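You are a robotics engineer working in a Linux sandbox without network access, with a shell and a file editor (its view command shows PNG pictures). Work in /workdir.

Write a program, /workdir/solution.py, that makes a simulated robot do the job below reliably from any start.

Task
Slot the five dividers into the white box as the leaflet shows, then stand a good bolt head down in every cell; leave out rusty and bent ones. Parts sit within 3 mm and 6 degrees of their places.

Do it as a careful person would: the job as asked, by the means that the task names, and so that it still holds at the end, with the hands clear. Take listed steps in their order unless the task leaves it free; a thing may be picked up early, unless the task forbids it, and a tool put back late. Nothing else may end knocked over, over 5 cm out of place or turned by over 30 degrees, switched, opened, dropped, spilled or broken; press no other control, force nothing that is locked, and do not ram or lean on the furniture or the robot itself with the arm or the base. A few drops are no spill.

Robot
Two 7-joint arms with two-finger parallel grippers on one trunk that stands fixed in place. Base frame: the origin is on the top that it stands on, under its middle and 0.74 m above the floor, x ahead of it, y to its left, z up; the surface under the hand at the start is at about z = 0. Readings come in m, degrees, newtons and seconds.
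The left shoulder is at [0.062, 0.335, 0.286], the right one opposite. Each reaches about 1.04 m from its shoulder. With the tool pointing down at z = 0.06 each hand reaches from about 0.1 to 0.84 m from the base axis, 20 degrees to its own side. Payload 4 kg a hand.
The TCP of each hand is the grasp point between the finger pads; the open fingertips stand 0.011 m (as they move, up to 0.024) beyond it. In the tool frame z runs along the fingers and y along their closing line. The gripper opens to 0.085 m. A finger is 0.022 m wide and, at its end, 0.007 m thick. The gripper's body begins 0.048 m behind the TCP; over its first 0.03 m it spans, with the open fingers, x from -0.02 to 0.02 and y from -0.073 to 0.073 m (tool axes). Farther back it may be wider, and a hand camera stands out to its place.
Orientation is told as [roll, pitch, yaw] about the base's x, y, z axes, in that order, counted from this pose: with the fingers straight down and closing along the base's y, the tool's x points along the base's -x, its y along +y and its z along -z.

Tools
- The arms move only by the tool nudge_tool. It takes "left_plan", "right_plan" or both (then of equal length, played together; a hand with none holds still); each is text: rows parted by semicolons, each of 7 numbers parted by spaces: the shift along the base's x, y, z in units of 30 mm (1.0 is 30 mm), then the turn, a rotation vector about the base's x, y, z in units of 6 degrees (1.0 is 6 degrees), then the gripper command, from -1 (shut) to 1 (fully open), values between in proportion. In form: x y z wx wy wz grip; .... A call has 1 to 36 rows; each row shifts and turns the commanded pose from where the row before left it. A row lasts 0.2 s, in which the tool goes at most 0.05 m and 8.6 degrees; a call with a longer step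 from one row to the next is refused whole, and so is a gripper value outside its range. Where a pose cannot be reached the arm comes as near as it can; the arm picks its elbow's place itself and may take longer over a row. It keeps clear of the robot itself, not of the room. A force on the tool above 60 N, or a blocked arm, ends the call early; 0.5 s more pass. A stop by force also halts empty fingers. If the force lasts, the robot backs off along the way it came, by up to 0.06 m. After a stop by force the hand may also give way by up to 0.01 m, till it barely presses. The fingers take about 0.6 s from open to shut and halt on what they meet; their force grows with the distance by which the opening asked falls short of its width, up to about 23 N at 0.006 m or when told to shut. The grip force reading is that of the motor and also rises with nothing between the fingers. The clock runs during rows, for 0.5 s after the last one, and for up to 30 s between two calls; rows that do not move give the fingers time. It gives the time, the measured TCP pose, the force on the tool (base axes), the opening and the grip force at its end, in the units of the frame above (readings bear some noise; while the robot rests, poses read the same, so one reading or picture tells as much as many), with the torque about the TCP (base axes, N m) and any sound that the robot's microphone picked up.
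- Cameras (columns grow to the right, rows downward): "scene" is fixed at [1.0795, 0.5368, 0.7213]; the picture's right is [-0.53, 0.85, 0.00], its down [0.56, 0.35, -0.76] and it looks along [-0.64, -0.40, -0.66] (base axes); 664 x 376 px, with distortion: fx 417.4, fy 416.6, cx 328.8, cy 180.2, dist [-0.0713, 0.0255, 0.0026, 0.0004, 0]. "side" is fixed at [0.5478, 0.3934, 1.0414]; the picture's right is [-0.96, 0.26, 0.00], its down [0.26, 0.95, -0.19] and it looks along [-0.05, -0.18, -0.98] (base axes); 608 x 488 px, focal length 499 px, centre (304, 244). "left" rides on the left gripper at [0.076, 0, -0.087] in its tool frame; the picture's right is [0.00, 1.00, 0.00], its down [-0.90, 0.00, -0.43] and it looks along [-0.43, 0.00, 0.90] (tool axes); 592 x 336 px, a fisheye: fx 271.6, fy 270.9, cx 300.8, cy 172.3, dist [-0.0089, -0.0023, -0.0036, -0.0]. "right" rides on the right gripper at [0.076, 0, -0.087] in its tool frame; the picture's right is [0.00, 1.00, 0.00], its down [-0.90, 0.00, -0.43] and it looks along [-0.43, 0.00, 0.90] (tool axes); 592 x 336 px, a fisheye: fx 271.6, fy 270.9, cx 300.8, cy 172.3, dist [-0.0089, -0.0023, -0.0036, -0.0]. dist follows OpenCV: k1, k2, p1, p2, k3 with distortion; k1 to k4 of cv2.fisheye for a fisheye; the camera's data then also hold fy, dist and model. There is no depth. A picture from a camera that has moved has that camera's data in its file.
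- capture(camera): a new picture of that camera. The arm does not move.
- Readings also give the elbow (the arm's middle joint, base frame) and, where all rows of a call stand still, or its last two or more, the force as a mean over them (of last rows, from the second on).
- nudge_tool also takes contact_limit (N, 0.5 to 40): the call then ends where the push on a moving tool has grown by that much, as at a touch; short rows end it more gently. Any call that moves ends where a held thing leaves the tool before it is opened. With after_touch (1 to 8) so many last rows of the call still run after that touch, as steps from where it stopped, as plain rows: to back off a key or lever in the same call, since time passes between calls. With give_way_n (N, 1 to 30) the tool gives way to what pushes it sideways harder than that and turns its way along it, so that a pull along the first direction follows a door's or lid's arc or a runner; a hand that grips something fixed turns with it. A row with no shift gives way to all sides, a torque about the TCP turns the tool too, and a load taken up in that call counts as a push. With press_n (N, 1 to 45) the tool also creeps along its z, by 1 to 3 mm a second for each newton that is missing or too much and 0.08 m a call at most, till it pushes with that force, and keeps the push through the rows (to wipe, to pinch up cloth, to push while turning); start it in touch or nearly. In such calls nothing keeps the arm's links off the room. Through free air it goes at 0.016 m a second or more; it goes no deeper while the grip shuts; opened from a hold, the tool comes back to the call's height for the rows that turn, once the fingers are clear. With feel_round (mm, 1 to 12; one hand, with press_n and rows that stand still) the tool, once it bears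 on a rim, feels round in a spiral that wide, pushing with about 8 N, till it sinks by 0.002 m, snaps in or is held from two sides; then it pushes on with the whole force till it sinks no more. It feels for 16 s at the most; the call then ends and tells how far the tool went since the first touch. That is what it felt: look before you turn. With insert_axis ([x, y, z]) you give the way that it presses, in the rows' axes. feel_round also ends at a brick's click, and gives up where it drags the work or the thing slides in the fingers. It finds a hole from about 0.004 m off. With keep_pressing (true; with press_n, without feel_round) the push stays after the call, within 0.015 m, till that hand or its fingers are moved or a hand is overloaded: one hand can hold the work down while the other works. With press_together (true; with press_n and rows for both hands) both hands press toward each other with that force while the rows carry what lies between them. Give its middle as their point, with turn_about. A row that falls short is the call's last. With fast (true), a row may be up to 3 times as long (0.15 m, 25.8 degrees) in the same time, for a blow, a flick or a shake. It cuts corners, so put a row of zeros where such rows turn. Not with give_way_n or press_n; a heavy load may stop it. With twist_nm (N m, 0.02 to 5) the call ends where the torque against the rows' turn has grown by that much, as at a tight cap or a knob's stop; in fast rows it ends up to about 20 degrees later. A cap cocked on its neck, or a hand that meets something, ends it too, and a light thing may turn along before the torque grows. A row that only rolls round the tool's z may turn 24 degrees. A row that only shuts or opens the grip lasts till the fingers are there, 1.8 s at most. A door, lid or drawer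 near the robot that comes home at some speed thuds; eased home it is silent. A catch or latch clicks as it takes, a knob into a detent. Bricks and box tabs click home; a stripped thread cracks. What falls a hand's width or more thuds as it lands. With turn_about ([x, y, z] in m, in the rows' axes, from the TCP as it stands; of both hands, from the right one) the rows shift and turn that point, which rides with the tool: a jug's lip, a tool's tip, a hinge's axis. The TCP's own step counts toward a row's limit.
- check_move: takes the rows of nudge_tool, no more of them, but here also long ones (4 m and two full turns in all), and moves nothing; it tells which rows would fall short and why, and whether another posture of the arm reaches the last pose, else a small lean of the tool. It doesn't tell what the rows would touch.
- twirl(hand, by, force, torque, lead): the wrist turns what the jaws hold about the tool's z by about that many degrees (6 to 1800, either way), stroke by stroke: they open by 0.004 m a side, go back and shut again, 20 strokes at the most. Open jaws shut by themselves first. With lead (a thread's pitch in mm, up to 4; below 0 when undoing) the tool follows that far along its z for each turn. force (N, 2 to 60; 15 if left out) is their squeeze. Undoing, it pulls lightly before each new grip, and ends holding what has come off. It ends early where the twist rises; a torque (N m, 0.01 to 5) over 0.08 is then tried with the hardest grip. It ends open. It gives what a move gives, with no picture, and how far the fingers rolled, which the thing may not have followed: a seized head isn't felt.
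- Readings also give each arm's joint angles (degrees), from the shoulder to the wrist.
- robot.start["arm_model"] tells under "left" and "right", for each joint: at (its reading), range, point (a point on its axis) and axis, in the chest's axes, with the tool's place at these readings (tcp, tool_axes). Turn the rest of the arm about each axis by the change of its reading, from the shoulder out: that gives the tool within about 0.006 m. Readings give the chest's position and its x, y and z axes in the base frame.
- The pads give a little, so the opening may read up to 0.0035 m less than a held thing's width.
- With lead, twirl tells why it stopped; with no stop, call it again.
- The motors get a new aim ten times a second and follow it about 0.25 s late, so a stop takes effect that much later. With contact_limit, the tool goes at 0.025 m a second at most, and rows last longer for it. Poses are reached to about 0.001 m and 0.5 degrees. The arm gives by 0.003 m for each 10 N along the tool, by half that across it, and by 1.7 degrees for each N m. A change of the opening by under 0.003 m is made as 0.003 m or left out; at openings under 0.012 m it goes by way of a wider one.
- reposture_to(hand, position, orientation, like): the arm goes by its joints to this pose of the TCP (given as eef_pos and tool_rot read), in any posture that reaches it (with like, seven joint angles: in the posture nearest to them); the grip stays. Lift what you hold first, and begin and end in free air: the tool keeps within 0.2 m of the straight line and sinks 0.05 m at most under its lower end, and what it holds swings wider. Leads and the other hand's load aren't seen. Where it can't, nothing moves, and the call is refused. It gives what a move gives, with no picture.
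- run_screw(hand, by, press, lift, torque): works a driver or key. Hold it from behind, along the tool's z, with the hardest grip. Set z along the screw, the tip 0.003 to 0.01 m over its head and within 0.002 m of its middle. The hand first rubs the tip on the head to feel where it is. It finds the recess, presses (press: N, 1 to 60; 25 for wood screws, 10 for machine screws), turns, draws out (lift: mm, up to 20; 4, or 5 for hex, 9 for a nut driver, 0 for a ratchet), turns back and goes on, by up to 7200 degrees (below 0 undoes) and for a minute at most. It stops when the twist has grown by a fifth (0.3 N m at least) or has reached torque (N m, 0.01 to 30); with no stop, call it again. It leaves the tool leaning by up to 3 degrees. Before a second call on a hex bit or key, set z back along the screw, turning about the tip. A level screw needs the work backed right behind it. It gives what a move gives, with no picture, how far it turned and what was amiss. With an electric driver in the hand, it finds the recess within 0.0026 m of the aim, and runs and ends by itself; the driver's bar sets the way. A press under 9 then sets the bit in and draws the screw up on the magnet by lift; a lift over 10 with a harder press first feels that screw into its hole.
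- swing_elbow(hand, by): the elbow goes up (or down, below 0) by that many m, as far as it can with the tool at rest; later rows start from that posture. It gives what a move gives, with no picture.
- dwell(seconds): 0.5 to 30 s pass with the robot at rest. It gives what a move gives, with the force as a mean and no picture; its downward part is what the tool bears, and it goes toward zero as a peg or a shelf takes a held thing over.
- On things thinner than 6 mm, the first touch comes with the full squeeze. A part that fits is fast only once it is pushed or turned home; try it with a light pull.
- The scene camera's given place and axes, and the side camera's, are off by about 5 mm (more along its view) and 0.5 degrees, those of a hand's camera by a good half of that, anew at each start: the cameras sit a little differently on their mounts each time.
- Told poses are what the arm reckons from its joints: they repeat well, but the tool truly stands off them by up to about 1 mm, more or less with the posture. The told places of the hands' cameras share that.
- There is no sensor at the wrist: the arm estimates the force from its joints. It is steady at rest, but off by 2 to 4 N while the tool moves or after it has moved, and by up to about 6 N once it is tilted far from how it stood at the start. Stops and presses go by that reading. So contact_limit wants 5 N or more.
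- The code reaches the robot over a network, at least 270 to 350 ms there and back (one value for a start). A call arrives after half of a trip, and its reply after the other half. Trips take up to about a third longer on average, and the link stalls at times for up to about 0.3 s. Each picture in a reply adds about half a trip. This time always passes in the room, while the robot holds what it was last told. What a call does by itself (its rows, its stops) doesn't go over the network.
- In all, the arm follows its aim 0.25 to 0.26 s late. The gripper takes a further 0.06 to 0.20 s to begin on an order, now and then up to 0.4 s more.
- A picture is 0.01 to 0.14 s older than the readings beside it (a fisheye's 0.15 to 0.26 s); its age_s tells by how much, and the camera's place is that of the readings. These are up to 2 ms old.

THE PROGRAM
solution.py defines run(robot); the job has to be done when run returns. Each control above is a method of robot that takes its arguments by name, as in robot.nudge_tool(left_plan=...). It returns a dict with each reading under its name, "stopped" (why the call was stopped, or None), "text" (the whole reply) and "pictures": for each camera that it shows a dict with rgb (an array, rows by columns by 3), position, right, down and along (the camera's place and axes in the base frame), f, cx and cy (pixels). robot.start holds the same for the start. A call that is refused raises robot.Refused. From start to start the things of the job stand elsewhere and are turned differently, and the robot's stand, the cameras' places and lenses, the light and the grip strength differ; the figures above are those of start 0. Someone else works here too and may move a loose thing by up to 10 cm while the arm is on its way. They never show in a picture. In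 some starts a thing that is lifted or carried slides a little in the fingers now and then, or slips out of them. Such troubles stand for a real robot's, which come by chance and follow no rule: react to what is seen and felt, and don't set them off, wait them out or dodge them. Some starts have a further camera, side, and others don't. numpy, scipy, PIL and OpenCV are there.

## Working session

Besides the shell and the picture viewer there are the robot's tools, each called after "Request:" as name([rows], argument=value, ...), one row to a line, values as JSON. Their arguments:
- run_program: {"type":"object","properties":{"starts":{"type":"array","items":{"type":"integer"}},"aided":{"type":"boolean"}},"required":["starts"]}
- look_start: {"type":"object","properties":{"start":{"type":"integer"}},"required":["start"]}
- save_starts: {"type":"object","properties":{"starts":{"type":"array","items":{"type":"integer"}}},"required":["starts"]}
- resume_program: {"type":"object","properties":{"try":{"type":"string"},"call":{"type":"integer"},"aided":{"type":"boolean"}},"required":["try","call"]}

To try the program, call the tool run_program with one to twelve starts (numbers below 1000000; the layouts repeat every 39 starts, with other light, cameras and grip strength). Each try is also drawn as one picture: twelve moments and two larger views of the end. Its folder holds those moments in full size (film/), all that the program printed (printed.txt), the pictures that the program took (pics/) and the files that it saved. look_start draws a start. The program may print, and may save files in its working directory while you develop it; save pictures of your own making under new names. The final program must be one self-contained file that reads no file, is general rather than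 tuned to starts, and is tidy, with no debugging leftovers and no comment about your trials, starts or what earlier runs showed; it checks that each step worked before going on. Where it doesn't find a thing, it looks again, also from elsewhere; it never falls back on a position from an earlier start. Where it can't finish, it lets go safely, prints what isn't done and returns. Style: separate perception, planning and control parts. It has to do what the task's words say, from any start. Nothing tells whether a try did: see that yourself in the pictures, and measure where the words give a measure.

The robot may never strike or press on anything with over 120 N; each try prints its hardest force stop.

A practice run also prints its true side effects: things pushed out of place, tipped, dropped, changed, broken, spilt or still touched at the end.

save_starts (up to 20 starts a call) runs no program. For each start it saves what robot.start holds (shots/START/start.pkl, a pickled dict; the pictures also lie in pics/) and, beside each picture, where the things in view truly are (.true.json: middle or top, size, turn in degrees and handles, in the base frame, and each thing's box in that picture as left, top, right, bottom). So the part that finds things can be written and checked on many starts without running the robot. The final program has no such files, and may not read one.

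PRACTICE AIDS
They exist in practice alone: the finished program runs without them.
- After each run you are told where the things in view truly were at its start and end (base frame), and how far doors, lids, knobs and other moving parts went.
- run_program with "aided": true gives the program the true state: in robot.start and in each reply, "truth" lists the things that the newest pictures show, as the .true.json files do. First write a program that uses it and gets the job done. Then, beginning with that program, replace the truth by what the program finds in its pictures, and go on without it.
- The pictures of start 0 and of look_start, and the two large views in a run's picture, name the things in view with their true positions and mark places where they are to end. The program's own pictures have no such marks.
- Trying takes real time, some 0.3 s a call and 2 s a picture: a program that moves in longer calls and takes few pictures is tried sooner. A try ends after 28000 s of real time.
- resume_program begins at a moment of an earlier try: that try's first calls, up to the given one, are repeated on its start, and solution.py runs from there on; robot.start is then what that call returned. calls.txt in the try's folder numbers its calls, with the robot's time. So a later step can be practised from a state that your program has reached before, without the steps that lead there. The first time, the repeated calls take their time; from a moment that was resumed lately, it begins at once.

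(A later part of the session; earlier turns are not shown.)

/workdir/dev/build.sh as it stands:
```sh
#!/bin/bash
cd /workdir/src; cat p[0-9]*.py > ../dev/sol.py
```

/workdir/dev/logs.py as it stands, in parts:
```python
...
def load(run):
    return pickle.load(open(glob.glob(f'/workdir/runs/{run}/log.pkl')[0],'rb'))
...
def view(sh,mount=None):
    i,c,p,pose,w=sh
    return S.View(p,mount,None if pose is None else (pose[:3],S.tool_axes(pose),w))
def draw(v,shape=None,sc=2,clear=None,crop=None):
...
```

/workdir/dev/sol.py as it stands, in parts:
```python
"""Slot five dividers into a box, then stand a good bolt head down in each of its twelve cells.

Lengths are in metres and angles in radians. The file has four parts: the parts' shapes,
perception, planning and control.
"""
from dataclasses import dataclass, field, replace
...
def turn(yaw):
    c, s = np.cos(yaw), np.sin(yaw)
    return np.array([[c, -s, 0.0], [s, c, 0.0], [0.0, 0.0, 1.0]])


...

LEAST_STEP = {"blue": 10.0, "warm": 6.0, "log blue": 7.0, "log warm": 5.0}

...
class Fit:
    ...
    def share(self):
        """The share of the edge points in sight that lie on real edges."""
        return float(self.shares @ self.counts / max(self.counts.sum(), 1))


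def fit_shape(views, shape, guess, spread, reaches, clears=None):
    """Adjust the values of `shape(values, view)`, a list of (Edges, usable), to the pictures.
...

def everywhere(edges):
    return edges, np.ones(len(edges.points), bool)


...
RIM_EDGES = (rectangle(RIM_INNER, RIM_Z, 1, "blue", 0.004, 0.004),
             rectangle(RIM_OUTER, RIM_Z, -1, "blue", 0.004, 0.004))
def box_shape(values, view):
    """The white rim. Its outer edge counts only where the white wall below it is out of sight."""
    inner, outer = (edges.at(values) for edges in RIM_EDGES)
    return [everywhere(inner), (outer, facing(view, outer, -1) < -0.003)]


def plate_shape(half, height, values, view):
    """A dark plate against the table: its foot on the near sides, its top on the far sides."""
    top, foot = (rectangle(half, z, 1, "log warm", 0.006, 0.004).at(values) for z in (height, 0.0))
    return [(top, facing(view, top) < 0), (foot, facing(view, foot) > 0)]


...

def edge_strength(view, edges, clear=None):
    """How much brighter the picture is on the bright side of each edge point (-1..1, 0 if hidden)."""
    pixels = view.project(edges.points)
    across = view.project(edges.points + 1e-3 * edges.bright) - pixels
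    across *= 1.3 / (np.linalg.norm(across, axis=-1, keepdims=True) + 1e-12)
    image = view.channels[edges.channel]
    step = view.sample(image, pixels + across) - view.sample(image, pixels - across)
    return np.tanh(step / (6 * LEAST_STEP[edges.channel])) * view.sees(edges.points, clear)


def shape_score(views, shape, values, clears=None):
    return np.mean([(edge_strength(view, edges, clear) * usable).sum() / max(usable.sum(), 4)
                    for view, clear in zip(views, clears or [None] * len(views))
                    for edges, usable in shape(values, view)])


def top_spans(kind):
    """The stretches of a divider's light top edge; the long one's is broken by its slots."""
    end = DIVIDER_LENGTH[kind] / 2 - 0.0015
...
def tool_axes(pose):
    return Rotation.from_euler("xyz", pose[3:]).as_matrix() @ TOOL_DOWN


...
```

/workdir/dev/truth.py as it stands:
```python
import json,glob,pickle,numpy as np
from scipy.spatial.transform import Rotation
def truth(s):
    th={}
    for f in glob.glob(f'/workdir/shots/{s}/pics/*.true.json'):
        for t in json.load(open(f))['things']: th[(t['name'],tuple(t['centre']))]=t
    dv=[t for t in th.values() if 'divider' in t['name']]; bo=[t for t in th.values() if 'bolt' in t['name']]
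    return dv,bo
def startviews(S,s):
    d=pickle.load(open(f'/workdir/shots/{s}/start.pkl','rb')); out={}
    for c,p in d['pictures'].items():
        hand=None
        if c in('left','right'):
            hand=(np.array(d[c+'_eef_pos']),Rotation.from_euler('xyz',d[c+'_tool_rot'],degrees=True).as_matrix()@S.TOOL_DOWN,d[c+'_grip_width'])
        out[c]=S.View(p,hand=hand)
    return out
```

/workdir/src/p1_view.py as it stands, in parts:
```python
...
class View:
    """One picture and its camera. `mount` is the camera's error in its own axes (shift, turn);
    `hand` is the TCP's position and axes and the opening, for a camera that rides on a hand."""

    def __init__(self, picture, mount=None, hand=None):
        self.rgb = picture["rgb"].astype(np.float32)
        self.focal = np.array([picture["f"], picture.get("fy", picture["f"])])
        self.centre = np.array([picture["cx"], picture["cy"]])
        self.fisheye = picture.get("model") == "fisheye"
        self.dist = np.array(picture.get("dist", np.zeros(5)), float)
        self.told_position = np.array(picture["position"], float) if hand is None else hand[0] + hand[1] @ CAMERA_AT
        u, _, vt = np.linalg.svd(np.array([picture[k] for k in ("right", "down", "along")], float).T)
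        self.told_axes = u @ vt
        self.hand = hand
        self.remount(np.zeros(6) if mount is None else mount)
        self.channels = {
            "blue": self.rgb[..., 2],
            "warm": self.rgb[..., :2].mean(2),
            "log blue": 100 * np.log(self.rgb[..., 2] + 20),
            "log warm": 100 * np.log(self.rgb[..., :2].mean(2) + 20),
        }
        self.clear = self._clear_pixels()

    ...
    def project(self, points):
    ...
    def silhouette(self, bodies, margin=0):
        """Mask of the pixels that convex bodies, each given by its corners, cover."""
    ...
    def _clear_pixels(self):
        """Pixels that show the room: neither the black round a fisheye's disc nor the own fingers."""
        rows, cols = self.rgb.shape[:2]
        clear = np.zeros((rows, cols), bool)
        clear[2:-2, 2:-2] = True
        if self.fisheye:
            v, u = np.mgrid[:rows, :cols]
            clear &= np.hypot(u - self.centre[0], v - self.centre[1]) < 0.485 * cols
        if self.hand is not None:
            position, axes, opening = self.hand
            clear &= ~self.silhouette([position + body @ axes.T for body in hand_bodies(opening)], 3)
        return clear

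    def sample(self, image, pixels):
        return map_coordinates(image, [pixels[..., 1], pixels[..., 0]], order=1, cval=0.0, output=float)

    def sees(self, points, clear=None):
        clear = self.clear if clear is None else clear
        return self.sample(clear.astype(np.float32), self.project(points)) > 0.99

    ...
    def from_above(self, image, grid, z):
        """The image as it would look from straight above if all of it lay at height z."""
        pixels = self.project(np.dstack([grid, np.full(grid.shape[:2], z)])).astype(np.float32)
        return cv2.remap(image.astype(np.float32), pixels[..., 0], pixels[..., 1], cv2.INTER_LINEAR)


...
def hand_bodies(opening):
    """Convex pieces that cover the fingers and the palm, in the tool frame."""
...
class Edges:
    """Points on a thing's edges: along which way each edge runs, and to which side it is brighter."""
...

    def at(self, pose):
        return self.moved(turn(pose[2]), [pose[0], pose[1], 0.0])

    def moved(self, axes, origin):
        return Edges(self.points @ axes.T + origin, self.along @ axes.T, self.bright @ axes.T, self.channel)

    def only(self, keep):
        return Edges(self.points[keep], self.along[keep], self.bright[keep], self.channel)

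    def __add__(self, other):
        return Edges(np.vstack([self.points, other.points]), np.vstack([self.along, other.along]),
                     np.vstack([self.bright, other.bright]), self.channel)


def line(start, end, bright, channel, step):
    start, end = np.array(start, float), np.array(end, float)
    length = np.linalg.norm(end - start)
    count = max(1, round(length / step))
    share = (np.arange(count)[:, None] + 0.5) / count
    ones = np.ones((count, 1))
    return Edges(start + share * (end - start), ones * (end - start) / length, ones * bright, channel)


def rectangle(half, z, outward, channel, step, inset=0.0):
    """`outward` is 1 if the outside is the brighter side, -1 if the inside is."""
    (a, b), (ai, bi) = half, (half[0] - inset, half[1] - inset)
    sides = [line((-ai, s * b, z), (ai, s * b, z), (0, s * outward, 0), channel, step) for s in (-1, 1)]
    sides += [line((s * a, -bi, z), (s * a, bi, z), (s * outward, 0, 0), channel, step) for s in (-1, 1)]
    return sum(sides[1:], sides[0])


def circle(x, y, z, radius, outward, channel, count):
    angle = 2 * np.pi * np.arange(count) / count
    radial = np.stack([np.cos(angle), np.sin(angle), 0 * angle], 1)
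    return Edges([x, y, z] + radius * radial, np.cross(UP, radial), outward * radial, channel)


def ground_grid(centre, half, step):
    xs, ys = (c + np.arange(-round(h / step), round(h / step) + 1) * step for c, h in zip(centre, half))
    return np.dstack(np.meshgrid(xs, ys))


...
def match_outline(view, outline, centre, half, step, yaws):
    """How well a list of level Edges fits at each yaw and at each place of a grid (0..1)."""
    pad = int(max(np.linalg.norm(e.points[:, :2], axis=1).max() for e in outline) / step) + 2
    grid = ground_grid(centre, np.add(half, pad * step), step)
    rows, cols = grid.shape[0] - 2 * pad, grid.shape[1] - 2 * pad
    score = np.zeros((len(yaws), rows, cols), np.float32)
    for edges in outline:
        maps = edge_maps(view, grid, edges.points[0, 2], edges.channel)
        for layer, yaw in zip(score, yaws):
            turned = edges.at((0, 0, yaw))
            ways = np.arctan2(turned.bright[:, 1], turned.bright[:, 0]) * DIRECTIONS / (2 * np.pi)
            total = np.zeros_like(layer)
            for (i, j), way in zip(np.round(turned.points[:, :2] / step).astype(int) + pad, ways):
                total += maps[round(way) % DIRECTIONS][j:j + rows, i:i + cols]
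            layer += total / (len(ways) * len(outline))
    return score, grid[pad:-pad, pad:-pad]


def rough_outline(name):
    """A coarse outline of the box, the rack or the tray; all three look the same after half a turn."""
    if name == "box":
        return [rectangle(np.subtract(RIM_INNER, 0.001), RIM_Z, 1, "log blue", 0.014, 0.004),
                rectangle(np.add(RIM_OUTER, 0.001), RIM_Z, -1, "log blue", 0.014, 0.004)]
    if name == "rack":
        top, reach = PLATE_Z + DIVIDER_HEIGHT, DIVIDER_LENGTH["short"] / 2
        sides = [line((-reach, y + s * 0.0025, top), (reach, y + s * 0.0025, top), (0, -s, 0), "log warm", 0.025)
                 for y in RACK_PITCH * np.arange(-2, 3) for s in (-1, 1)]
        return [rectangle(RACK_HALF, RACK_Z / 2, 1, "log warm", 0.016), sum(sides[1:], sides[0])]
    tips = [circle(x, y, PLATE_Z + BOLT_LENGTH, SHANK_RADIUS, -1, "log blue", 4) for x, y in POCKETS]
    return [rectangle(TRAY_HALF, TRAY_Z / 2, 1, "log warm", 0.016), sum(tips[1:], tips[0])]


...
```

View /workdir/view/a.png

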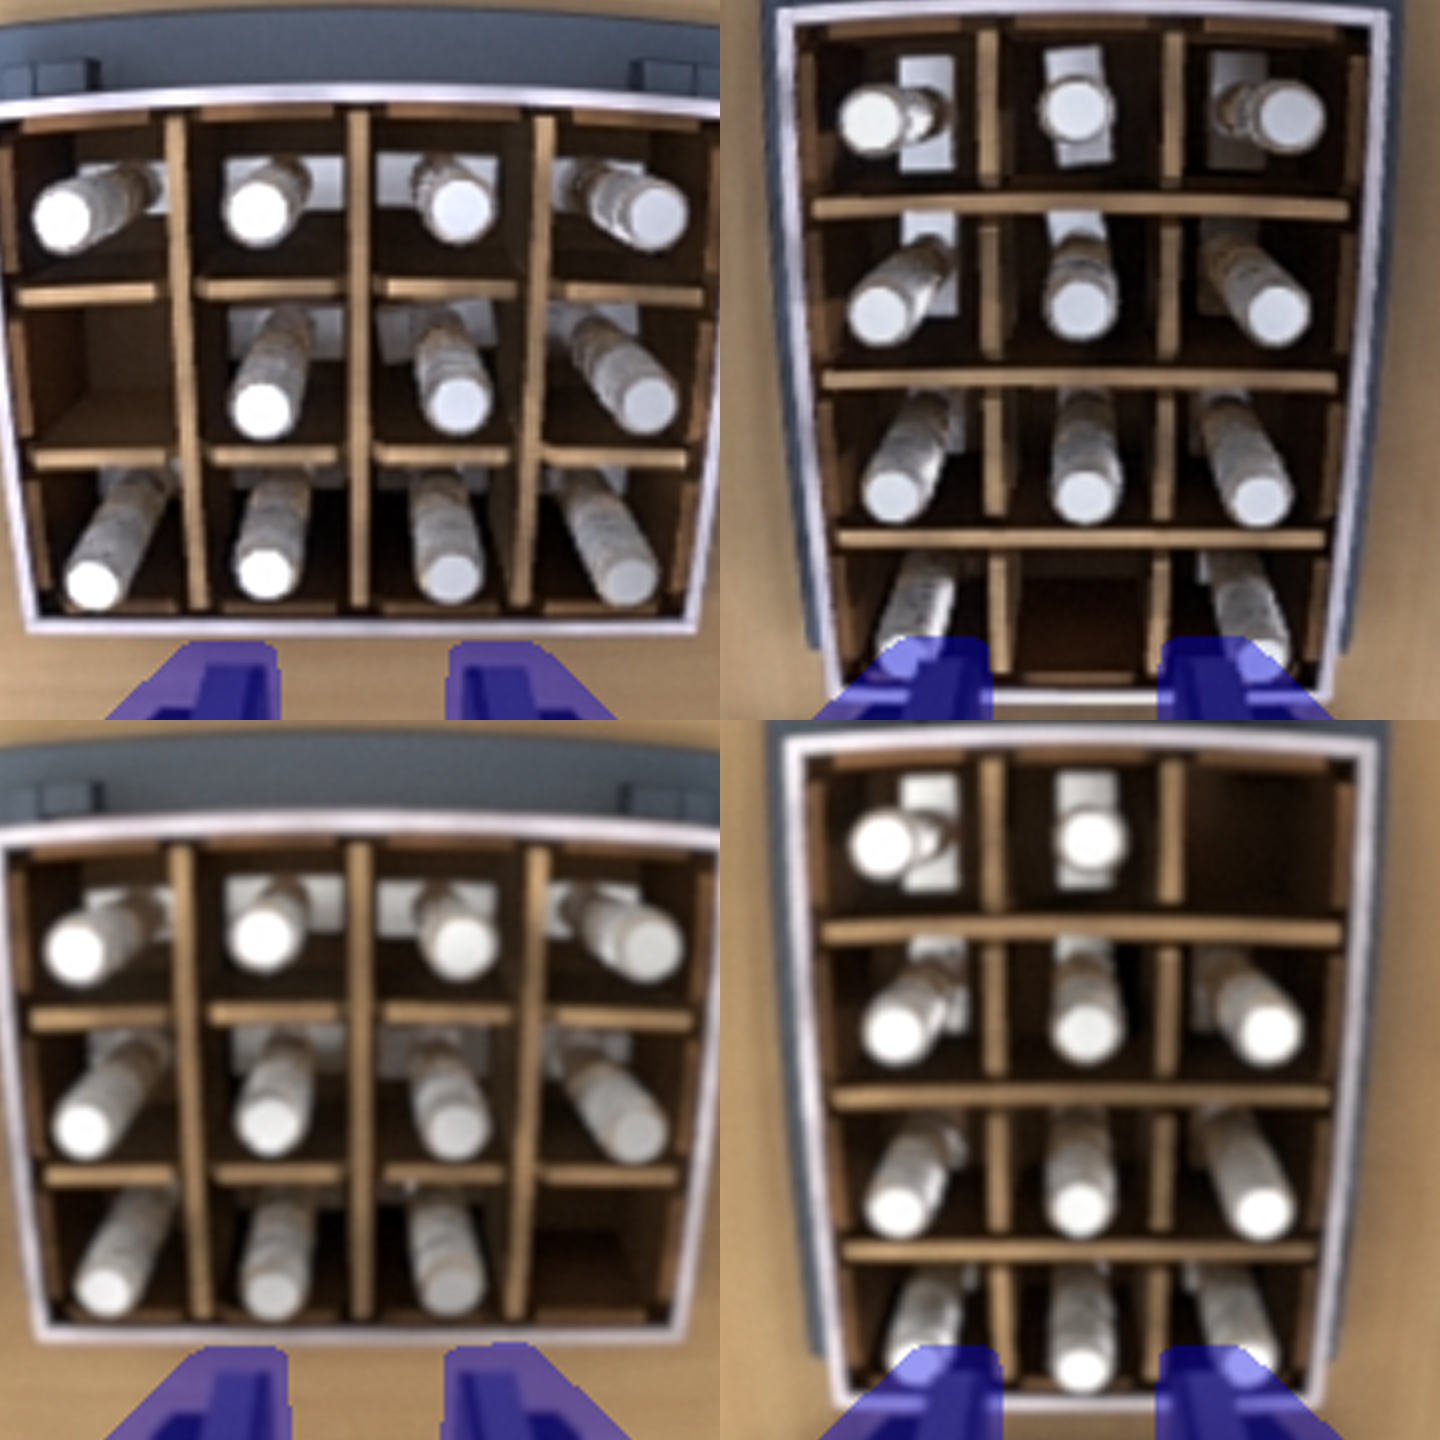

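```bash
cd /workdir; cp -r src dev/src_old1; cp dev/sol.py dev/sol_old1.py
cat > src/p0_head.py <<'E'
"""Slot five dividers into a box, then stand a good bolt head down in each of its twelve cells.

Lengths are in metres and angles in radians. The file has four parts: the parts' shapes,
perception, planning and control.
"""
from dataclasses import dataclass

import cv2
import numpy as np
from scipy.ndimage import gaussian_filter1d, map_coordinates, maximum_filter
from scipy.optimize import least_squares
from scipy.spatial.transform import Rotation

deg = np.radians
UP = np.array([0.0, 0.0, 1.0])

# ======================================================================================
# Shapes of the parts and of the hand
# ======================================================================================

RIM_Z = 0.063
RIM_INNER = (0.0675, 0.051)
RIM_OUTER = (0.0705, 0.054)
FLOOR_Z = 0.014
CELL_PITCH = 0.033
CELL_HALF = 0.015

PLATE_Z = 0.012
RACK_HALF = (0.080, 0.095)
RACK_Z = 0.010
RACK_PITCH = 0.036
TRAY_HALF = (0.118, 0.078)
TRAY_Z = 0.023
POCKET_RADIUS = 0.015
POCKETS = [(0.046 * i, 0.050 * j) for i in range(-2, 3) for j in range(-1, 2)]

DIVIDER_LENGTH = {"long": 0.134, "short": 0.101}
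DIVIDER_HEIGHT = 0.048
DIVIDER_THICKNESS = 0.003

BOLT_LENGTH = 0.068
SHANK_RADIUS = 0.006
TIP_RADIUS = 0.0055
HEAD_HALF = (0.013, 0.006)
HEAD_HEIGHT = 0.008

HEIGHT = {"long": DIVIDER_HEIGHT, "short": DIVIDER_HEIGHT, "bolt": BOLT_LENGTH}
THICKNESS = {"long": DIVIDER_THICKNESS, "short": DIVIDER_THICKNESS, "bolt": 2 * SHANK_RADIUS}

FULL_OPENING = 0.085
FINGER_REACH = 0.024
GRIP_DEPTH = 0.015
PINCH_AT = np.array([0.0, 0.0, FINGER_REACH - GRIP_DEPTH / 2])
CAMERA_AT = np.array([0.0763, 0.0, -0.086])
TOOL_DOWN = np.diag([-1.0, 1.0, -1.0])


def rotation(axis, angle):
    """The matrix of a turn about "x", "y" or "z"; a stack of them for an array of angles."""
    angle = np.asarray(angle, float)
    return Rotation.from_euler(axis, angle.reshape(-1, 1)).as_matrix().reshape(*angle.shape, 3, 3)


def wrap(angle, period=2 * np.pi):
    return (angle + period / 2) % period - period / 2


@dataclass
class Frame:
    """A position and three axes, or a stack of such."""
    origin: np.ndarray
    axes: np.ndarray

    @property
    def yaw(self):
        return np.arctan2(self.axes[1, 0], self.axes[0, 0])

    def directions(self, vectors):
        return np.asarray(vectors, float) @ np.swapaxes(self.axes, -1, -2)

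    def points(self, points):
        return self.directions(points) + (self.origin if self.origin.ndim == 1 else self.origin[:, None])

    def inverse(self):
        return Frame(-np.einsum("...ij,...i->...j", self.axes, self.origin), np.swapaxes(self.axes, -1, -2))

    def __matmul__(self, other):
        return Frame(self.origin + np.einsum("...ij,...j->...i", self.axes, other.origin), self.axes @ other.axes)


def level(place, z=0.0):
    """The level frame at height z of a place (x, y, yaw)."""
    place = np.asarray(place, float)
    return Frame(place[..., :3] * [1, 1, 0] + z * UP, rotation("z", place[..., 2]))


def tool_frame(pose):
    """The tool's frame at a pose (x, y, z, roll, pitch, yaw)."""
    return Frame(pose[:3], Rotation.from_euler("xyz", pose[3:]).as_matrix() @ TOOL_DOWN)


@dataclass
class Part:
    """A divider or a bolt. Its frame sits in the middle of its top, z up, x along the divider or the bolt's head."""
    kind: str
    frame: Frame

    @property
    def top(self):
        return self.frame.origin


@dataclass(frozen=True)
class Seat:
    """Where a part belongs, in the box's frame."""
    kind: str
    x: float
    y: float
    yaw: float = 0.0

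    def goal(self, box):
        return Part(self.kind, level(box) @ level((self.x, self.y, self.yaw), FLOOR_Z + HEIGHT[self.kind]))

    def __str__(self):
        name = "bolt" if self.kind == "bolt" else self.kind + " divider"
        return f"{name} at ({1000 * self.x:+.0f}, {1000 * self.y:+.0f}) mm from the box's middle"


DIVIDER_SEATS = ([Seat("long", 0.0, j * CELL_PITCH) for j in (-0.5, 0.5)]
                 + [Seat("short", i * CELL_PITCH, 0.0, np.pi / 2) for i in (0, -1, 1)])
BOLT_SEATS = [Seat("bolt", i * CELL_PITCH, j * CELL_PITCH) for i in (-1.5, -0.5, 0.5, 1.5) for j in (-1, 0, 1)]


def corners(x, y, z):
    return np.array([[a, b, c] for a in x for b in y for c in z], float)


def combinations(*choices):
    """Every way to take one value from each list, one way a row."""
    return np.stack(np.meshgrid(*choices, indexing="ij"), -1).reshape(-1, len(choices)).astype(float)


E
python3 - <<'E'
p='/workdir/src/p1_view.py'; s=open(p).read()
s=s.replace('''    `hand` is the TCP's position and axes and the opening, for a camera that rides on a hand."""

    def __init__(self, picture, mount=None, hand=None):''','''    `tool` and `opening` tell of the hand that the camera rides on, if it does."""

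    def __init__(self, picture, mount=None, tool=None, opening=FULL_OPENING):''')
s=s.replace('''if hand is None else hand[0] + hand[1] @ CAMERA_AT''','''if tool is None else tool.points(CAMERA_AT)''')
s=s.replace("        self.hand = hand\n","        self.tool, self.opening = tool, opening\n")
s=s.replace('''        self.channels = {
            "blue": self.rgb[..., 2],
            "warm": self.rgb[..., :2].mean(2),
            "log blue": 100 * np.log(self.rgb[..., 2] + 20),
            "log warm": 100 * np.log(self.rgb[..., :2].mean(2) + 20),
        }''','''        red, green, blue = np.moveaxis(self.rgb, 2, 0)
        self.channels = {
            "blue": blue,
            "log blue": 100 * np.log(blue + 20),
            "log warm": 100 * np.log((red + green) / 2 + 20),
            "steel": 100 * np.log(blue + 20) - 75 * np.log(red + 20),
        }''')
s=s.replace('''        if self.hand is not None:
            position, axes, opening = self.hand
            clear &= ~self.silhouette([position + body @ axes.T for body in hand_bodies(opening)], 3)''','''        if self.tool is not None:
            clear &= ~self.silhouette([self.tool.points(body) for body in hand_bodies(self.opening)], 3)''')
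s=s.replace('''    def at(self, pose):
        return self.moved(turn(pose[2]), [pose[0], pose[1], 0.0])

    def moved(self, axes, origin):
        return Edges(self.points @ axes.T + origin, self.along @ axes.T, self.bright @ axes.T, self.channel)

    def only(self, keep):
        return Edges(self.points[keep], self.along[keep], self.bright[keep], self.channel)
''','''    def at(self, frame):
        return Edges(frame.points(self.points), frame.directions(self.along), frame.directions(self.bright),
                     self.channel)
''')
s=s.replace("turned = edges.at((0, 0, yaw))","turned = edges.at(level((0, 0, yaw)))")
s=s.replace('''def line(start, end, bright, channel, step):''','''def joined(pieces):
    return Edges(*(np.vstack([getattr(p, name) for p in pieces]) for name in ("points", "along", "bright")),
                 pieces[0].channel)


def line(start, end, bright, channel, step):''')
s=s.replace('''
    def __add__(self, other):
        return Edges(np.vstack([self.points, other.points]), np.vstack([self.along, other.along]),
                     np.vstack([self.bright, other.bright]), self.channel)
''','')
s=s.replace("sum(sides[1:], sides[0])","joined(sides)").replace("sum(tips[1:], tips[0])","joined(tips)")
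open(p,'w').write(s)
p='/workdir/src/p2_fit.py'; s=open(p).read()
s=s.replace('{"blue": 10.0, "warm": 6.0, "log blue": 7.0, "log warm": 5.0}','{"blue": 10.0, "log blue": 7.0, "log warm": 5.0, "steel": 4.0}')
s=s.replace("edges.at(values) for edges in RIM_EDGES","edges.at(level(values)) for edges in RIM_EDGES")
s=s.replace('0.006, 0.004).at(values) for','0.006, 0.004).at(level(values)) for')
s=s.replace("np.ones(len(edges.points), bool)","np.ones(edges.points.shape[:-1], bool)")
s=s.replace('''def everywhere(edges):''','''def edge_strength(view, edges, clear=None):
    """How much brighter the picture is on the bright side of each edge point (-1..1, 0 if hidden)."""
    pixels = view.project(edges.points)
    across = view.project(edges.points + 1e-3 * edges.bright) - pixels
    across *= 1.3 / (np.linalg.norm(across, axis=-1, keepdims=True) + 1e-12)
    image = view.channels[edges.channel]
    step = view.sample(image, pixels + across) - view.sample(image, pixels - across)
    return np.tanh(step / (6 * LEAST_STEP[edges.channel])) * view.sees(edges.points, clear)


def best_guess(view, shape, guesses, clear=None, penalty=0.0):
    """Of many guesses, one a row, the one whose edges lie best on those of the picture."""
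    merit = np.mean([(edge_strength(view, edges, clear) * usable).sum(-1) / np.maximum(usable.sum(-1), 1)
                     for edges, usable in shape(guesses, view)], 0)
    return guesses[np.argmax(merit - penalty)]


def everywhere(edges):''')
open(p,'w').write(s)
E
cat > src/p3_parts.py <<'E'
def fit_rack(views, guess, reaches=(16, 10, 5, 2)):
    def shape(values, view):
        return plate_shape(RACK_HALF, RACK_Z, values, view)
    return fit_shape(views, shape, guess, (0.01, 0.01, 0.1), reaches)


POCKET_EDGES = joined([circle(x, y, TRAY_Z, POCKET_RADIUS, 1, "log warm", 12) for x, y in POCKETS])


def fit_tray(views, guess, reaches=(16, 10, 5)):
    def shape(values, view):
        return plate_shape(TRAY_HALF, TRAY_Z, values, view) + [everywhere(POCKET_EDGES.at(level(values)))]

    rough = fit_shape(views, lambda values, view: shape(values, view)[:2], guess, (0.01, 0.01, 0.1), reaches)
    return fit_shape(views, shape, rough.values, (0.003, 0.003, 0.03), (3, 2))


# ======================================================================================
# Perception: dividers
# ======================================================================================

def top_spans(kind):
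    """The stretches of a divider's light top edge; the long one's is broken by its slots."""
    end = DIVIDER_LENGTH[kind] / 2 - 0.0015
    slots = [-CELL_PITCH, 0.0, CELL_PITCH] if kind == "long" else []
    return list(zip([-end] + [x + 0.004 for x in slots], [x - 0.004 for x in slots] + [end]))


def top_edges(kind):
    half = DIVIDER_THICKNESS / 2
    return joined([line((a + 0.003, s * half, 0), (b - 0.003, s * half, 0), (0, -s, 0), "log warm", 0.004)
                   for a, b in top_spans(kind) for s in (-1, 1)])


TOP_EDGES = {kind: top_edges(kind) for kind in DIVIDER_LENGTH}


def fit_divider_line(views, part):
    """The divider, shifted sideways and turned onto its top edge in the pictures, and the fit's share."""
    def frame(values):
        return part.frame @ level((0.0, *values))

    fit = fit_shape(views, lambda values, view: [everywhere(TOP_EDGES[part.kind].at(frame(values)))],
                    (0, 0), (0.003, 0.02), (4, 2))
    return Part(part.kind, frame(fit.values)), fit.share


def ridge_profile(views, frame, xs):
    """How clearly a light, thin top edge shows at each x along a frame's x axis (0..1)."""
    total, count = 0.0, 1e-6
    for view in views:
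        left, middle, right = (frame.points(np.c_[xs, np.full((len(xs), 2), (y, 0))]) for y in (-0.003, 0, 0.003))
        light = [view.sample(view.channels["log warm"], view.project(p)) for p in (left, middle, right)]
        ridge = np.mean([np.tanh(np.maximum(light[1] - light[k], 0) / 25) for k in (0, 2)], 0)
        total, count = total + ridge * view.sees(middle), count + view.sees(middle)
    return total / count


def find_racked_dividers(views, rack):
    xs, found = np.arange(-0.11, 0.11, 0.0005), []
    for k in range(-2, 3):
        slot = level(rack) @ level((0, k * RACK_PITCH, 0), PLATE_Z + DIVIDER_HEIGHT)
        slot = fit_divider_line(views, Part("short", slot))[0].frame
        ridge = ridge_profile(views, slot, xs) - 0.35
        merit, kind, shift = max(
            (sum(ridge[(xs > a + shift) & (xs < b + shift)].sum() for a, b in top_spans(kind)), kind, shift)
            for kind in DIVIDER_LENGTH for shift in np.arange(-0.03, 0.0301, 0.0005))
        if merit > 35:
            found.append(Part(kind, slot @ level((shift, 0, 0))))
    return found


def find_seated_divider(view, goal):
    """The divider in the grooves of `goal`, however high or askew it sits there, or None.
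    The camera has to look at its face."""
    def frame(values):
        return goal.frame @ Frame(values[..., :1] * UP, rotation("y", values[..., 1]))

    def shape(values, view):
        return [everywhere(TOP_EDGES[goal.kind].at(frame(values)))]

    guesses = combinations(np.arange(0, 0.05, 0.001), deg(np.arange(-20, 20.1, 1.0)))
    guesses = guesses[np.abs(np.sin(guesses[:, 1])) * DIVIDER_LENGTH[goal.kind] / 2 <= guesses[:, 0] + 0.002]
    guess = best_guess(view, shape, guesses, penalty=0.1 * (guesses[:, 0] > 0.002))
    fit = fit_shape([view], shape, guess, (0.003, 0.03), (2, 2))
    return Part(goal.kind, frame(fit.values)) if fit.share > 0.45 else None


def divider_marks(kind, toward):
    """Where the light changes along a held divider; the camera is on its `toward` (1 or -1) end."""
    end = DIVIDER_LENGTH[kind] / 2 - 0.0015
    marks = [(end + 0.0015, 0.0045 - DIVIDER_HEIGHT, -1)]
    if kind == "long":
        marks += [(end, 0, -1), (CELL_PITCH + 0.004, 0, 1), (-CELL_PITCH - 0.004, 0, -1), (-end, 0, 1)]
    return joined([line((toward * x, -0.0005, z), (toward * x, 0.0005, z), (toward * bright, 0, 0), "log warm", 0.0005)
                   for x, z, bright in marks])


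# ======================================================================================
# Perception: bolts
# ======================================================================================

HEAD_EDGES = rectangle(HEAD_HALF, HEAD_HEIGHT - BOLT_LENGTH, -1, "steel", 0.0015, 0.001)


def bolt_shape(frame, view):
    """The head's top face, the shank's two flanks and the far rim of the tip, as the camera sees them."""
    eye = frame.inverse().points(view.position[None])
    toward = eye * [1, 1, 0] / np.linalg.norm(eye[..., :2], axis=-1, keepdims=True)
    side = np.cross(UP, toward)
    head, sight = HEAD_EDGES.points, eye - HEAD_EDGES.points
    nearest = -(head * sight)[..., :2].sum(-1) / ((sight[..., :2] ** 2).sum(-1) + 1e-12)
    passing = head + np.clip(nearest, 0, -head[:, 2] / sight[..., 2])[..., None] * sight
    in_sight = np.linalg.norm(passing[..., :2], axis=-1) > SHANK_RADIUS + 0.001
    sign, depth = combinations((-1, 1), np.arange(0.004, 0.046, 0.003)).T[..., None]
    flanks = Edges(sign * SHANK_RADIUS * side - depth * UP, UP[None], -sign * side, "steel")
    angle = np.linspace(-1, 1, 9)[:, None]
    radial = np.sin(angle) * side - np.cos(angle) * toward
    tip = Edges(TIP_RADIUS * radial, np.cross(UP, radial), -radial, "steel")
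    return [(HEAD_EDGES.at(frame), in_sight), everywhere(flanks.at(frame)), everywhere(tip.at(frame))]


def standing_frame(place, values):
    """A bolt's frame; the values are its head's x, y and yaw in the frame `place`, and its lean about x and y."""
    lean = rotation("x", values[..., 3]) @ rotation("y", values[..., 4])
    foot = Frame(values[..., :3] * [1, 1, 0] - BOLT_LENGTH * UP, lean @ rotation("z", values[..., 2]))
    return place @ foot @ Frame(BOLT_LENGTH * UP, np.eye(3))


def fit_standing_bolt(view, place, shifts, leans, clear):
    """The bolt that stands within the given shifts and leans of the frame `place`, and the fit."""
    def shape(values, view):
        return bolt_shape(standing_frame(place, values), view)

    guess = best_guess(view, lambda values, view: shape(values, view)[:1],
                       combinations(*shifts, deg(np.arange(-90, 90, 6)), [0], [0]), clear)
    guesses = combinations(*guess[:3, None], leans, leans)
    guess = best_guess(view, lambda values, view: shape(values, view)[1:], guesses,
                       penalty=0.15 * guesses[:, 3:].any(1))
    fit = fit_shape([view], shape, guess, (0.003, 0.003, 0.15, 0.007, 0.007), (3, 2, 2), [clear])
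    return Part("bolt", standing_frame(place, fit.values)), fit


def find_pocketed_bolt(view, bolt, others):
    """A close look at a bolt in the tray, among the `others` that may stand in the way; None if it isn't there."""
    def distance(part):
        return np.linalg.norm((part.top - view.position)[:2])

    ring = circle(0, 0, 0, SHANK_RADIUS, 1, "steel", 8).points
    shank = np.vstack([ring, ring + (HEAD_HEIGHT - BOLT_LENGTH) * UP])
    nearer = [other.frame.points(shank) for other in others if distance(other) < distance(bolt) - 0.005]
    shifts = [np.linspace(-0.002, 0.002, 5)] * 2
    found, fit = fit_standing_bolt(view, bolt.frame, shifts, [0], view.clear & ~view.silhouette(nearer, 1))
    return found if fit.shares[0] > 0.5 and fit.share > 0.5 and not is_rusty([view], found) else None


def find_seated_bolt(view, goal):
    """The bolt in the cell of `goal`, or None. The camera has to look nearly straight down into the cell."""
    span = (-CELL_HALF, CELL_HALF)
    mouth = goal.frame.points(corners(span, span, (DIVIDER_HEIGHT - BOLT_LENGTH,)))
    shifts = np.arange(-0.003, 0.0031, 0.001), np.arange(-0.009, 0.0091, 0.001)
    found, fit = fit_standing_bolt(view, goal.frame, shifts, deg(np.arange(-21, 22, 3)),
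                                   view.clear & view.silhouette([mouth], 1))
    return found if fit.shares[0] > 0.35 and not is_rusty([view], found) else None


def is_rusty(views, bolt):
    """Bright steel is about as blue as it is red; rust, and the wood behind a missing bolt, are far less blue."""
    points = bolt.frame.points(-np.linspace(0, 0.5, 12)[:, None] * BOLT_LENGTH * UP)
    colours = np.vstack([view.colours(points)[view.sees(points)] for view in views])
    return not len(colours) or np.median((colours[:, 2] + 5) / (colours[:, 0] + 5)) < 0.78


def is_bent(views, bolt):
    """Whether the views agree on a bright disc, the tip, anywhere but upright over the head."""
    grid = ground_grid(bolt.top[:2], (0.026, 0.026), 0.001)
    radius = np.hypot(*np.mgrid[-8:9, -8:9])
    disc, ring = (radius <= 4.5).astype(np.float32), ((radius >= 6.5) & (radius <= 8)).astype(np.float32)
    bright = np.min([view.from_above(view.channels["blue"], grid, bolt.top[2]) for view in views], 0)
    inner, outer = (cv2.filter2D(bright, -1, k / k.sum()) for k in (disc, ring))
    merit = (inner - 0.3 * outer)[6:-6, 6:-6]
    tip = grid[6:-6, 6:-6][np.unravel_index(merit.argmax(), merit.shape)]
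    return np.linalg.norm(tip - bolt.top[:2]) > 0.005


def pocket_places(tray):
    """A bolt as it would stand in each pocket."""
    return [Part("bolt", level(tray) @ level((x, y, 0), PLATE_Z + BOLT_LENGTH)) for x, y in POCKETS]


def views_of_tip(views, bolt):
    around = bolt.frame.points(corners((-0.012, 0.012), (-0.012, 0.012), (0,)))
    return [view for view in views if view.sees(around).all()]


# ======================================================================================
# Perception: a part between the fingers
# ======================================================================================

def slid(grasp, slide):
    """A held part's frame in the tool's after it has slid: along the tool's x, y and z, then swung
    about the closing line, then twisted about its own upright."""
    swing = Frame(PINCH_AT + slide[..., :3], rotation("y", slide[..., 3])) @ Frame(-PINCH_AT, np.eye(3))
    return swing @ grasp @ Frame(np.zeros(3), rotation("z", slide[..., 4]))


def find_slide(view, kind, grasp):
    """How far a part has slid between the fingers since it was gripped as `grasp`."""
    clear = np.ones_like(view.clear)
    likely = np.array([0.003, 0.001, 0.006, deg(5), deg(15)])

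    def shape(slide, view):
        frame = view.tool @ slid(grasp, slide)
        if kind == "bolt":
            return bolt_shape(frame, view)[::2]
        return [everywhere(divider_marks(kind, np.sign(grasp.axes[0, 0])).at(frame))]

    if kind == "bolt":
        guesses = combinations(np.arange(-0.004, 0.0041, 0.001), [0], np.arange(0, 0.0121, 0.002),
                               deg(np.arange(-12, 12.1, 1.5)), deg(np.arange(-24, 25, 6)))
    else:
        guesses = combinations(np.arange(-0.008, 0.0081, 0.0005), [0], np.arange(-0.001, 0.0121, 0.001),
                               deg(np.arange(-8, 8.1, 1)), [0])
    guess = best_guess(view, shape, guesses, clear, 0.06 * np.abs(guesses / likely).sum(1))
    if kind != "bolt":
        return guess
    return fit_shape([view], shape, guess, (0.001, 0.0005, 0.0005, deg(0.3), deg(6)), (3, 2, 2), [clear]).values


E
cat > src/p4_plan.py <<'E'
# ======================================================================================
# Planning
# ======================================================================================

HIGH_Z = 0.38
CARRY_Z = {"long": 0.085, "short": 0.085, "bolt": 0.102}
WRIST_TO_TCP = 0.31
WRIST_RANGE = (0.262, 0.714)
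PITCHES = deg([0, 5, -5, 10, -10, 15, -15, 20, -20, 25, -25, 30, -30])


def raised(pose, height):
    return pose + [0, 0, height, 0, 0, 0]


def glide(start, end, step):
    """Poses, one a row, that lead from start to end and ease in and out."""
    change = end - start
    rows = max(np.linalg.norm(change[:3]) / step, np.abs(change[3:]).sum() / deg(8))
    weights = np.ones(max(1, int(np.ceil(rows - 0.01))))
    if rows > 1.5:
        weights = np.r_[0.5, weights[1:], 0.5]
    return [start + share * change for share in np.cumsum(weights) / weights.sum()]


def hand_yaw(part):
    """The fingers close on a divider's faces, and on a bolt's shank in line with its head."""
    return part.frame.yaw + (np.pi / 2 if part.kind == "bolt" else 0.0)


def gripping_pose(part, pitch, near_yaw):
    """The pose that grips a part by its top, with the hand leaning by `pitch` about its closing line."""
    pose = np.array([0, 0, 0, 0, pitch, near_yaw + wrap(hand_yaw(part) - near_yaw, np.pi)])
    pose[:3] = part.frame.points(-GRIP_DEPTH / 2 * UP) - tool_frame(pose).points(PINCH_AT)
    return pose


def placing_pose(goal, grasp, near_yaw):
    """The pose that brings a part, held as `grasp`, to its goal; of the two ways round, the one near `near_yaw`."""
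    poses = []
    for flip in (0.0, np.pi):
        tool = goal.frame @ level((0, 0, flip)) @ grasp.inverse()
        roll, pitch, yaw = Rotation.from_matrix(tool.axes @ TOOL_DOWN).as_euler("xyz")
        poses.append(np.r_[tool.origin, roll, pitch, near_yaw + wrap(yaw - near_yaw)])
    return min(poses, key=lambda pose: abs(pose[5] - near_yaw))


def carry_lift(part):
    """How far a part has to rise to pass over everything in the row."""
    return max(CARRY_Z[part.kind] - (part.top[2] - HEIGHT[part.kind]), 0.02)


def misfit(part, goal):
    """How far a part is from its goal: its worst point's distance, and the angle."""
    relative = goal.frame.inverse() @ part.frame
    relative = relative @ level((0, 0, wrap(relative.yaw, np.pi) - relative.yaw))
    half = DIVIDER_LENGTH.get(part.kind, 0.0) / 2
    points = corners((-half, half), (0,), (0, -HEIGHT[part.kind]))
    return (np.linalg.norm(relative.points(points) - points, axis=1).max(),
            Rotation.from_matrix(relative.axes).magnitude())


class Reach:
    """Where an arm can hold its hand with the fingers pointing more or less down."""

    def __init__(self, shoulder):
        self.shoulder = shoulder

    def bearing(self, point):
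        return np.arctan2(point[1] - self.shoulder[1], point[0] - self.shoulder[0])

    def easy_yaw(self, point, yaw=None):
        """The yaw with the wrist in the middle of its range, or the one in line with `yaw` nearest to it."""
        middle = self.bearing(point) - np.pi
        return middle if yaw is None else middle + wrap(yaw - middle, np.pi)

    def margin(self, pose):
        distance = np.linalg.norm(tool_frame(pose).points(-WRIST_TO_TCP * UP) - self.shoulder)
        return min(distance - WRIST_RANGE[0], WRIST_RANGE[1] - distance)

    def nearest(self, pose):
        """The pose, shifted toward or away from the shoulder as far as it takes to reach it."""
        outward = np.r_[rotation("z", self.bearing(pose))[:, 0], 0, 0, 0]
        shifts = sorted(np.arange(-0.5, 0.3, 0.005), key=abs)
        return next((pose + s * outward for s in shifts if self.margin(pose + s * outward) >= 0), pose)

    def rest(self):
        point = self.shoulder + [0.32, 0.06 * np.sign(self.shoulder[1]), 0.0]
        return np.array([point[0], point[1], HIGH_Z, 0, 0, self.easy_yaw(point)])

    def viewpoint(self, point, yaw, height, slant=deg(16)):
        """The pose that shows a point from `height` above it, `slant` off the vertical. Where that
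        is out of reach, the hand leans to look at the point from as near as it can."""
        ideal = point + height * (UP - np.tan(slant) * rotation("z", yaw)[:, 0])
        pose = np.r_[0, 0, 0, 0, 0, yaw].astype(float)
        pose[:3] = ideal - tool_frame(pose).points(CAMERA_AT)
        return self.nearest(pose)

    def grip(self, part, pitch):
        """The pose that grips a part, and by what margin the arm reaches it and can lift from it."""
        easy = self.easy_yaw(part.top, hand_yaw(part))
        yaws = [easy] + [y for y in (easy - np.pi, easy + np.pi) if abs(y - self.easy_yaw(part.top)) < deg(125)]
        poses = [gripping_pose(part, pitch, yaw) for yaw in yaws]
        margins = [min(self.margin(pose), self.margin(raised(pose, carry_lift(part)))) for pose in poses]
        best = np.argmax(np.minimum(margins, 0))
        return poses[best], margins[best]

    def transfer(self, part, goal):
        """What it costs this arm to bring a part to its goal, and the two poses."""
        options = []
        for pitch in PITCHES:
            (pick, pick_margin), (place, place_margin) = self.grip(part, pitch), self.grip(goal, pitch)
            shortfall = max(0.0, -pick_margin, -place_margin)
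            options.append((abs(pitch) + (1 + 100 * shortfall if shortfall else 0), pick, place))
            if not shortfall:
                break
        return min(options, key=lambda option: option[0])


E
sed -i 's/is out of reach, the hand leans to look at the point from as near as it can."""/is out of reach, the nearest one that is not."""/' src/p4_plan.py
dev/build.sh; cd dev; python3 - <<'E'
s=open('logs.py').read()
s=s.replace("S.View(p,mount,None if pose is None else (pose[:3],S.tool_axes(pose),w))","S.View(p) if pose is None else S.View(p,mount,S.tool_frame(pose),w)")
open('logs.py','w').write(s)
s=open('truth.py').read()
s=s.replace("""        hand=None
        if c in('left','right'):
            hand=(np.array(d[c+'_eef_pos']),Rotation.from_euler('xyz',d[c+'_tool_rot'],degrees=True).as_matrix()@S.TOOL_DOWN,d[c+'_grip_width'])
        out[c]=S.View(p,hand=hand)""","""        out[c]=S.View(p,None,S.tool_frame(np.r_[d[c+'_eef_pos'],np.radians(d[c+'_tool_rot'])]),d[c+'_grip_width']) if c in('left','right') else S.View(p)""")
open('truth.py','w').write(s)
E
cat > t19.py <<'E'
from logs import *
import time
np.set_printoptions(precision=1,suppress=True,linewidth=200)
H=pickle.load(open('H.pkl','rb')); U=np.array([1e3,1e3,1e3,57.3,57.3]); R={}
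t0=time.time()
for run,i,kind,s,m in H:
    v=view(s,m); pose=s[3]
    if s[4]<0.001: continue
    pitch=np.radians(5*round(np.degrees(pose[4])/5))
    part=S.Part(kind,S.level((0,0,0),0.1)); g=S.tool_frame(S.gripping_pose(part,pitch,np.pi)).inverse()@part.frame
    if kind!='bolt': g=S.slid(g,np.array([0,0,0.001,0,0]))
    R.setdefault((run,kind=='bolt'),[]).append(S.find_slide(v,kind,g)*U)
for k,r in R.items():
    r=np.array(r); print(k,' '.join(str(x[[0,2,3]]) for x in r) if not k[1] else '\n'+str(r.T))
print(time.time()-t0)
E
python3 t19.py
```

```text
('006_start0', False) [-1.  0.  1.] [-1.5  1.   1. ] [0. 0. 0.] [0. 0. 0.] [0. 0. 0.]
('006_start0', True) 
[[ 0.  -0.8  0.2  1.4 -0.2  2.6  0.4  0.1  0.3 -0.8  0.1 -0. ]
 [ 0.2  0.2  0.3  0.2  0.6  0.4 -0.2  0.   0.1 -0.2 -0.2  0.1]
 [ 4.   2.1  4.   2.  -0.  -0.1  2.  -0.   0.  -0.1 -0.1 -0. ]
 [ 0.   1.5  0.  -1.4  1.5 -1.5 -0.1 -1.5 -1.5 -1.4 -1.4 -1.5]
 [-1.  -0.4 -0.  -0.   0.1  0.   0.1  1.4 -0.4 -0.2 -0.5 -0.6]]
('007_start1', False) [0. 0. 0.] [ 0.  1. -1.] [-1. -1.  0.] [-1.5  0.   0. ] [-1.  0.  0.]
('007_start1', True) 
[[ 0.1  0.4  0.3  0.4  0.4  0.6  1.   0.1  0.  -0.3  1.6]
 [-0.1  0.1 -0.1  0.  -0.  -0.1 -0.1  0.   0.   0.   0. ]
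 [ 0.  -0.   1.9  0.1  0.2  0.   0.1 -0.   0.1 -0.  -0. ]
 [ 0.1 -1.4  0.1  0.  -0.1 -0.1  0.1  0.1 -0.  -0.1 -1.4]
 [-1.  -0.6 -1.7 -0.5  0.9 -0.3  0.5 -1.1  2.6 -0.1  0.5]]
('007_start2', False) [-1.  1.  1.] [1. 3. 3.] [0. 0. 0.] [0. 0. 0.] [0. 0. 0.]
('007_start2', True) 
[[-0.2  0.3  0.9 -1.   1.8  0.7  0.4 -1.  -0.3  1.3  1. ]
 [ 0.2  0.3  0.  -0.1  0.2  0.1 -0.2 -0.2 -0.4  0.   0. ]
 [ 2.   2.   2.   0.1  0.   2.  -0.   2.   2.  -0.  -0. ]
 [-0.  -1.4 -1.5  1.5 -1.6 -0.1  0.1 -0.  -0.1 -1.4  0. ]
 [-0.2 -0.9  0.2 -0.6 -1.6 -0.2 -0.2 -0.7 -0.1  1.7 -0.4]]
('007_start3', False) [-3.  1.  1.] [-2.5  1.   1. ] [-0.5  0.   0. ] [-0.5  0.   0. ] [0. 0. 0.]
('007_start3', True) 
[[ 0.4  0.1  0.1  0.5  0.9  0.8 -1.   1.3  0.1 -1. ]
 [ 0.3  0.  -0.   0.4  0.   0.2 -0.1  0.2 -0.3  0. ]
 [ 0.1  1.9  3.9  2.   2.  -0.   1.9 -0.   0.1  1.9]
 [-1.5 -1.4 -1.4 -1.4 -1.5 -1.5  0.  -1.4 -0.1  0. ]
 [ 0.2  0.3  0.4  0.3  0.1 -0.4 -0.3 -0.3 -0.2  0.1]]
('007_start4', False) [ 1.5 -1.   2. ] [-0.5  1.   1. ] [0. 0. 0.] [0. 0. 0.] [0. 0. 0.]
('007_start4', True) 
[[-0.2 -0.4 -0.1  0.1  1.1 -0.2  1.1 -1.1 -0.3 -0.5 -0.3]
 [ 0.1  0.2 -0.2 -0.2  0.3 -0.  -0.1 -0.2 -0.1 -0.2 -0.2]
 [ 2.   2.   2.1  2.   0.   2.  -0.   2.  -0.   1.9  2. ]
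 [-0.1 -0.1 -0.1 -1.5 -1.5 -0.  -1.5 -0.  -0.1 -0.1 -0.1]
 [-1.8 -2.1  0.3 -0.  -0.5 -0.7 -0.7  0.4  0.   2.5  0.6]]
('007_start10', False) [ 0.  0. -1.] [-0.5  0.  -1. ] [-0.5  0.   0. ] [0. 0. 0.] [-0.5  0.   0. ]
('007_start10', True) 
[[ 1.1  0.2 -0.1 -0.   0.1  1.2 -0.8]
 [ 0.1  0.3  0.3  0.1 -0.   0.1  0.1]
 [-0.1 -0.1  0.1  0.1  0.  -0.1  2. ]
 [-1.4 -1.4 -0.1 -0.1  0.  -1.4  0. ]
 [ 0.6 -0.2 -1.6 -1.  -1.1 -0.8 -0.8]]
('007_start11', False) [0. 2. 0.] [ 0.5  2.  -1. ] [0.5 0.  0. ] [0. 0. 0.] [-0.5  0.   0. ]
('007_start11', True) 
[[-0.2  0.6 -0.6 -0.3  1.   1.6 -0.7 -0.6  0.8 -0.8 -0.6 -0.8]
 [ 0.  -0.3 -0.3 -0.1  0.1 -0.1 -0.   0.1 -0.3 -0.1  0.1 -0.1]
 [ 0.1  0.1  2.   1.9  2.   2.   4.   4.   1.8  4.   4.   2. ]
 [-0.1 -0.1  0.1  0.  -0.  -1.4  0.1  0.1 -1.4  0.   0.1  0. ]
 [ 0.9 -0.1 -0.2 -0.2 -1.8 -0.5  0.2 -1.2 -0.3 -2.  -0.6 -0.2]]
18.809837102890015
```

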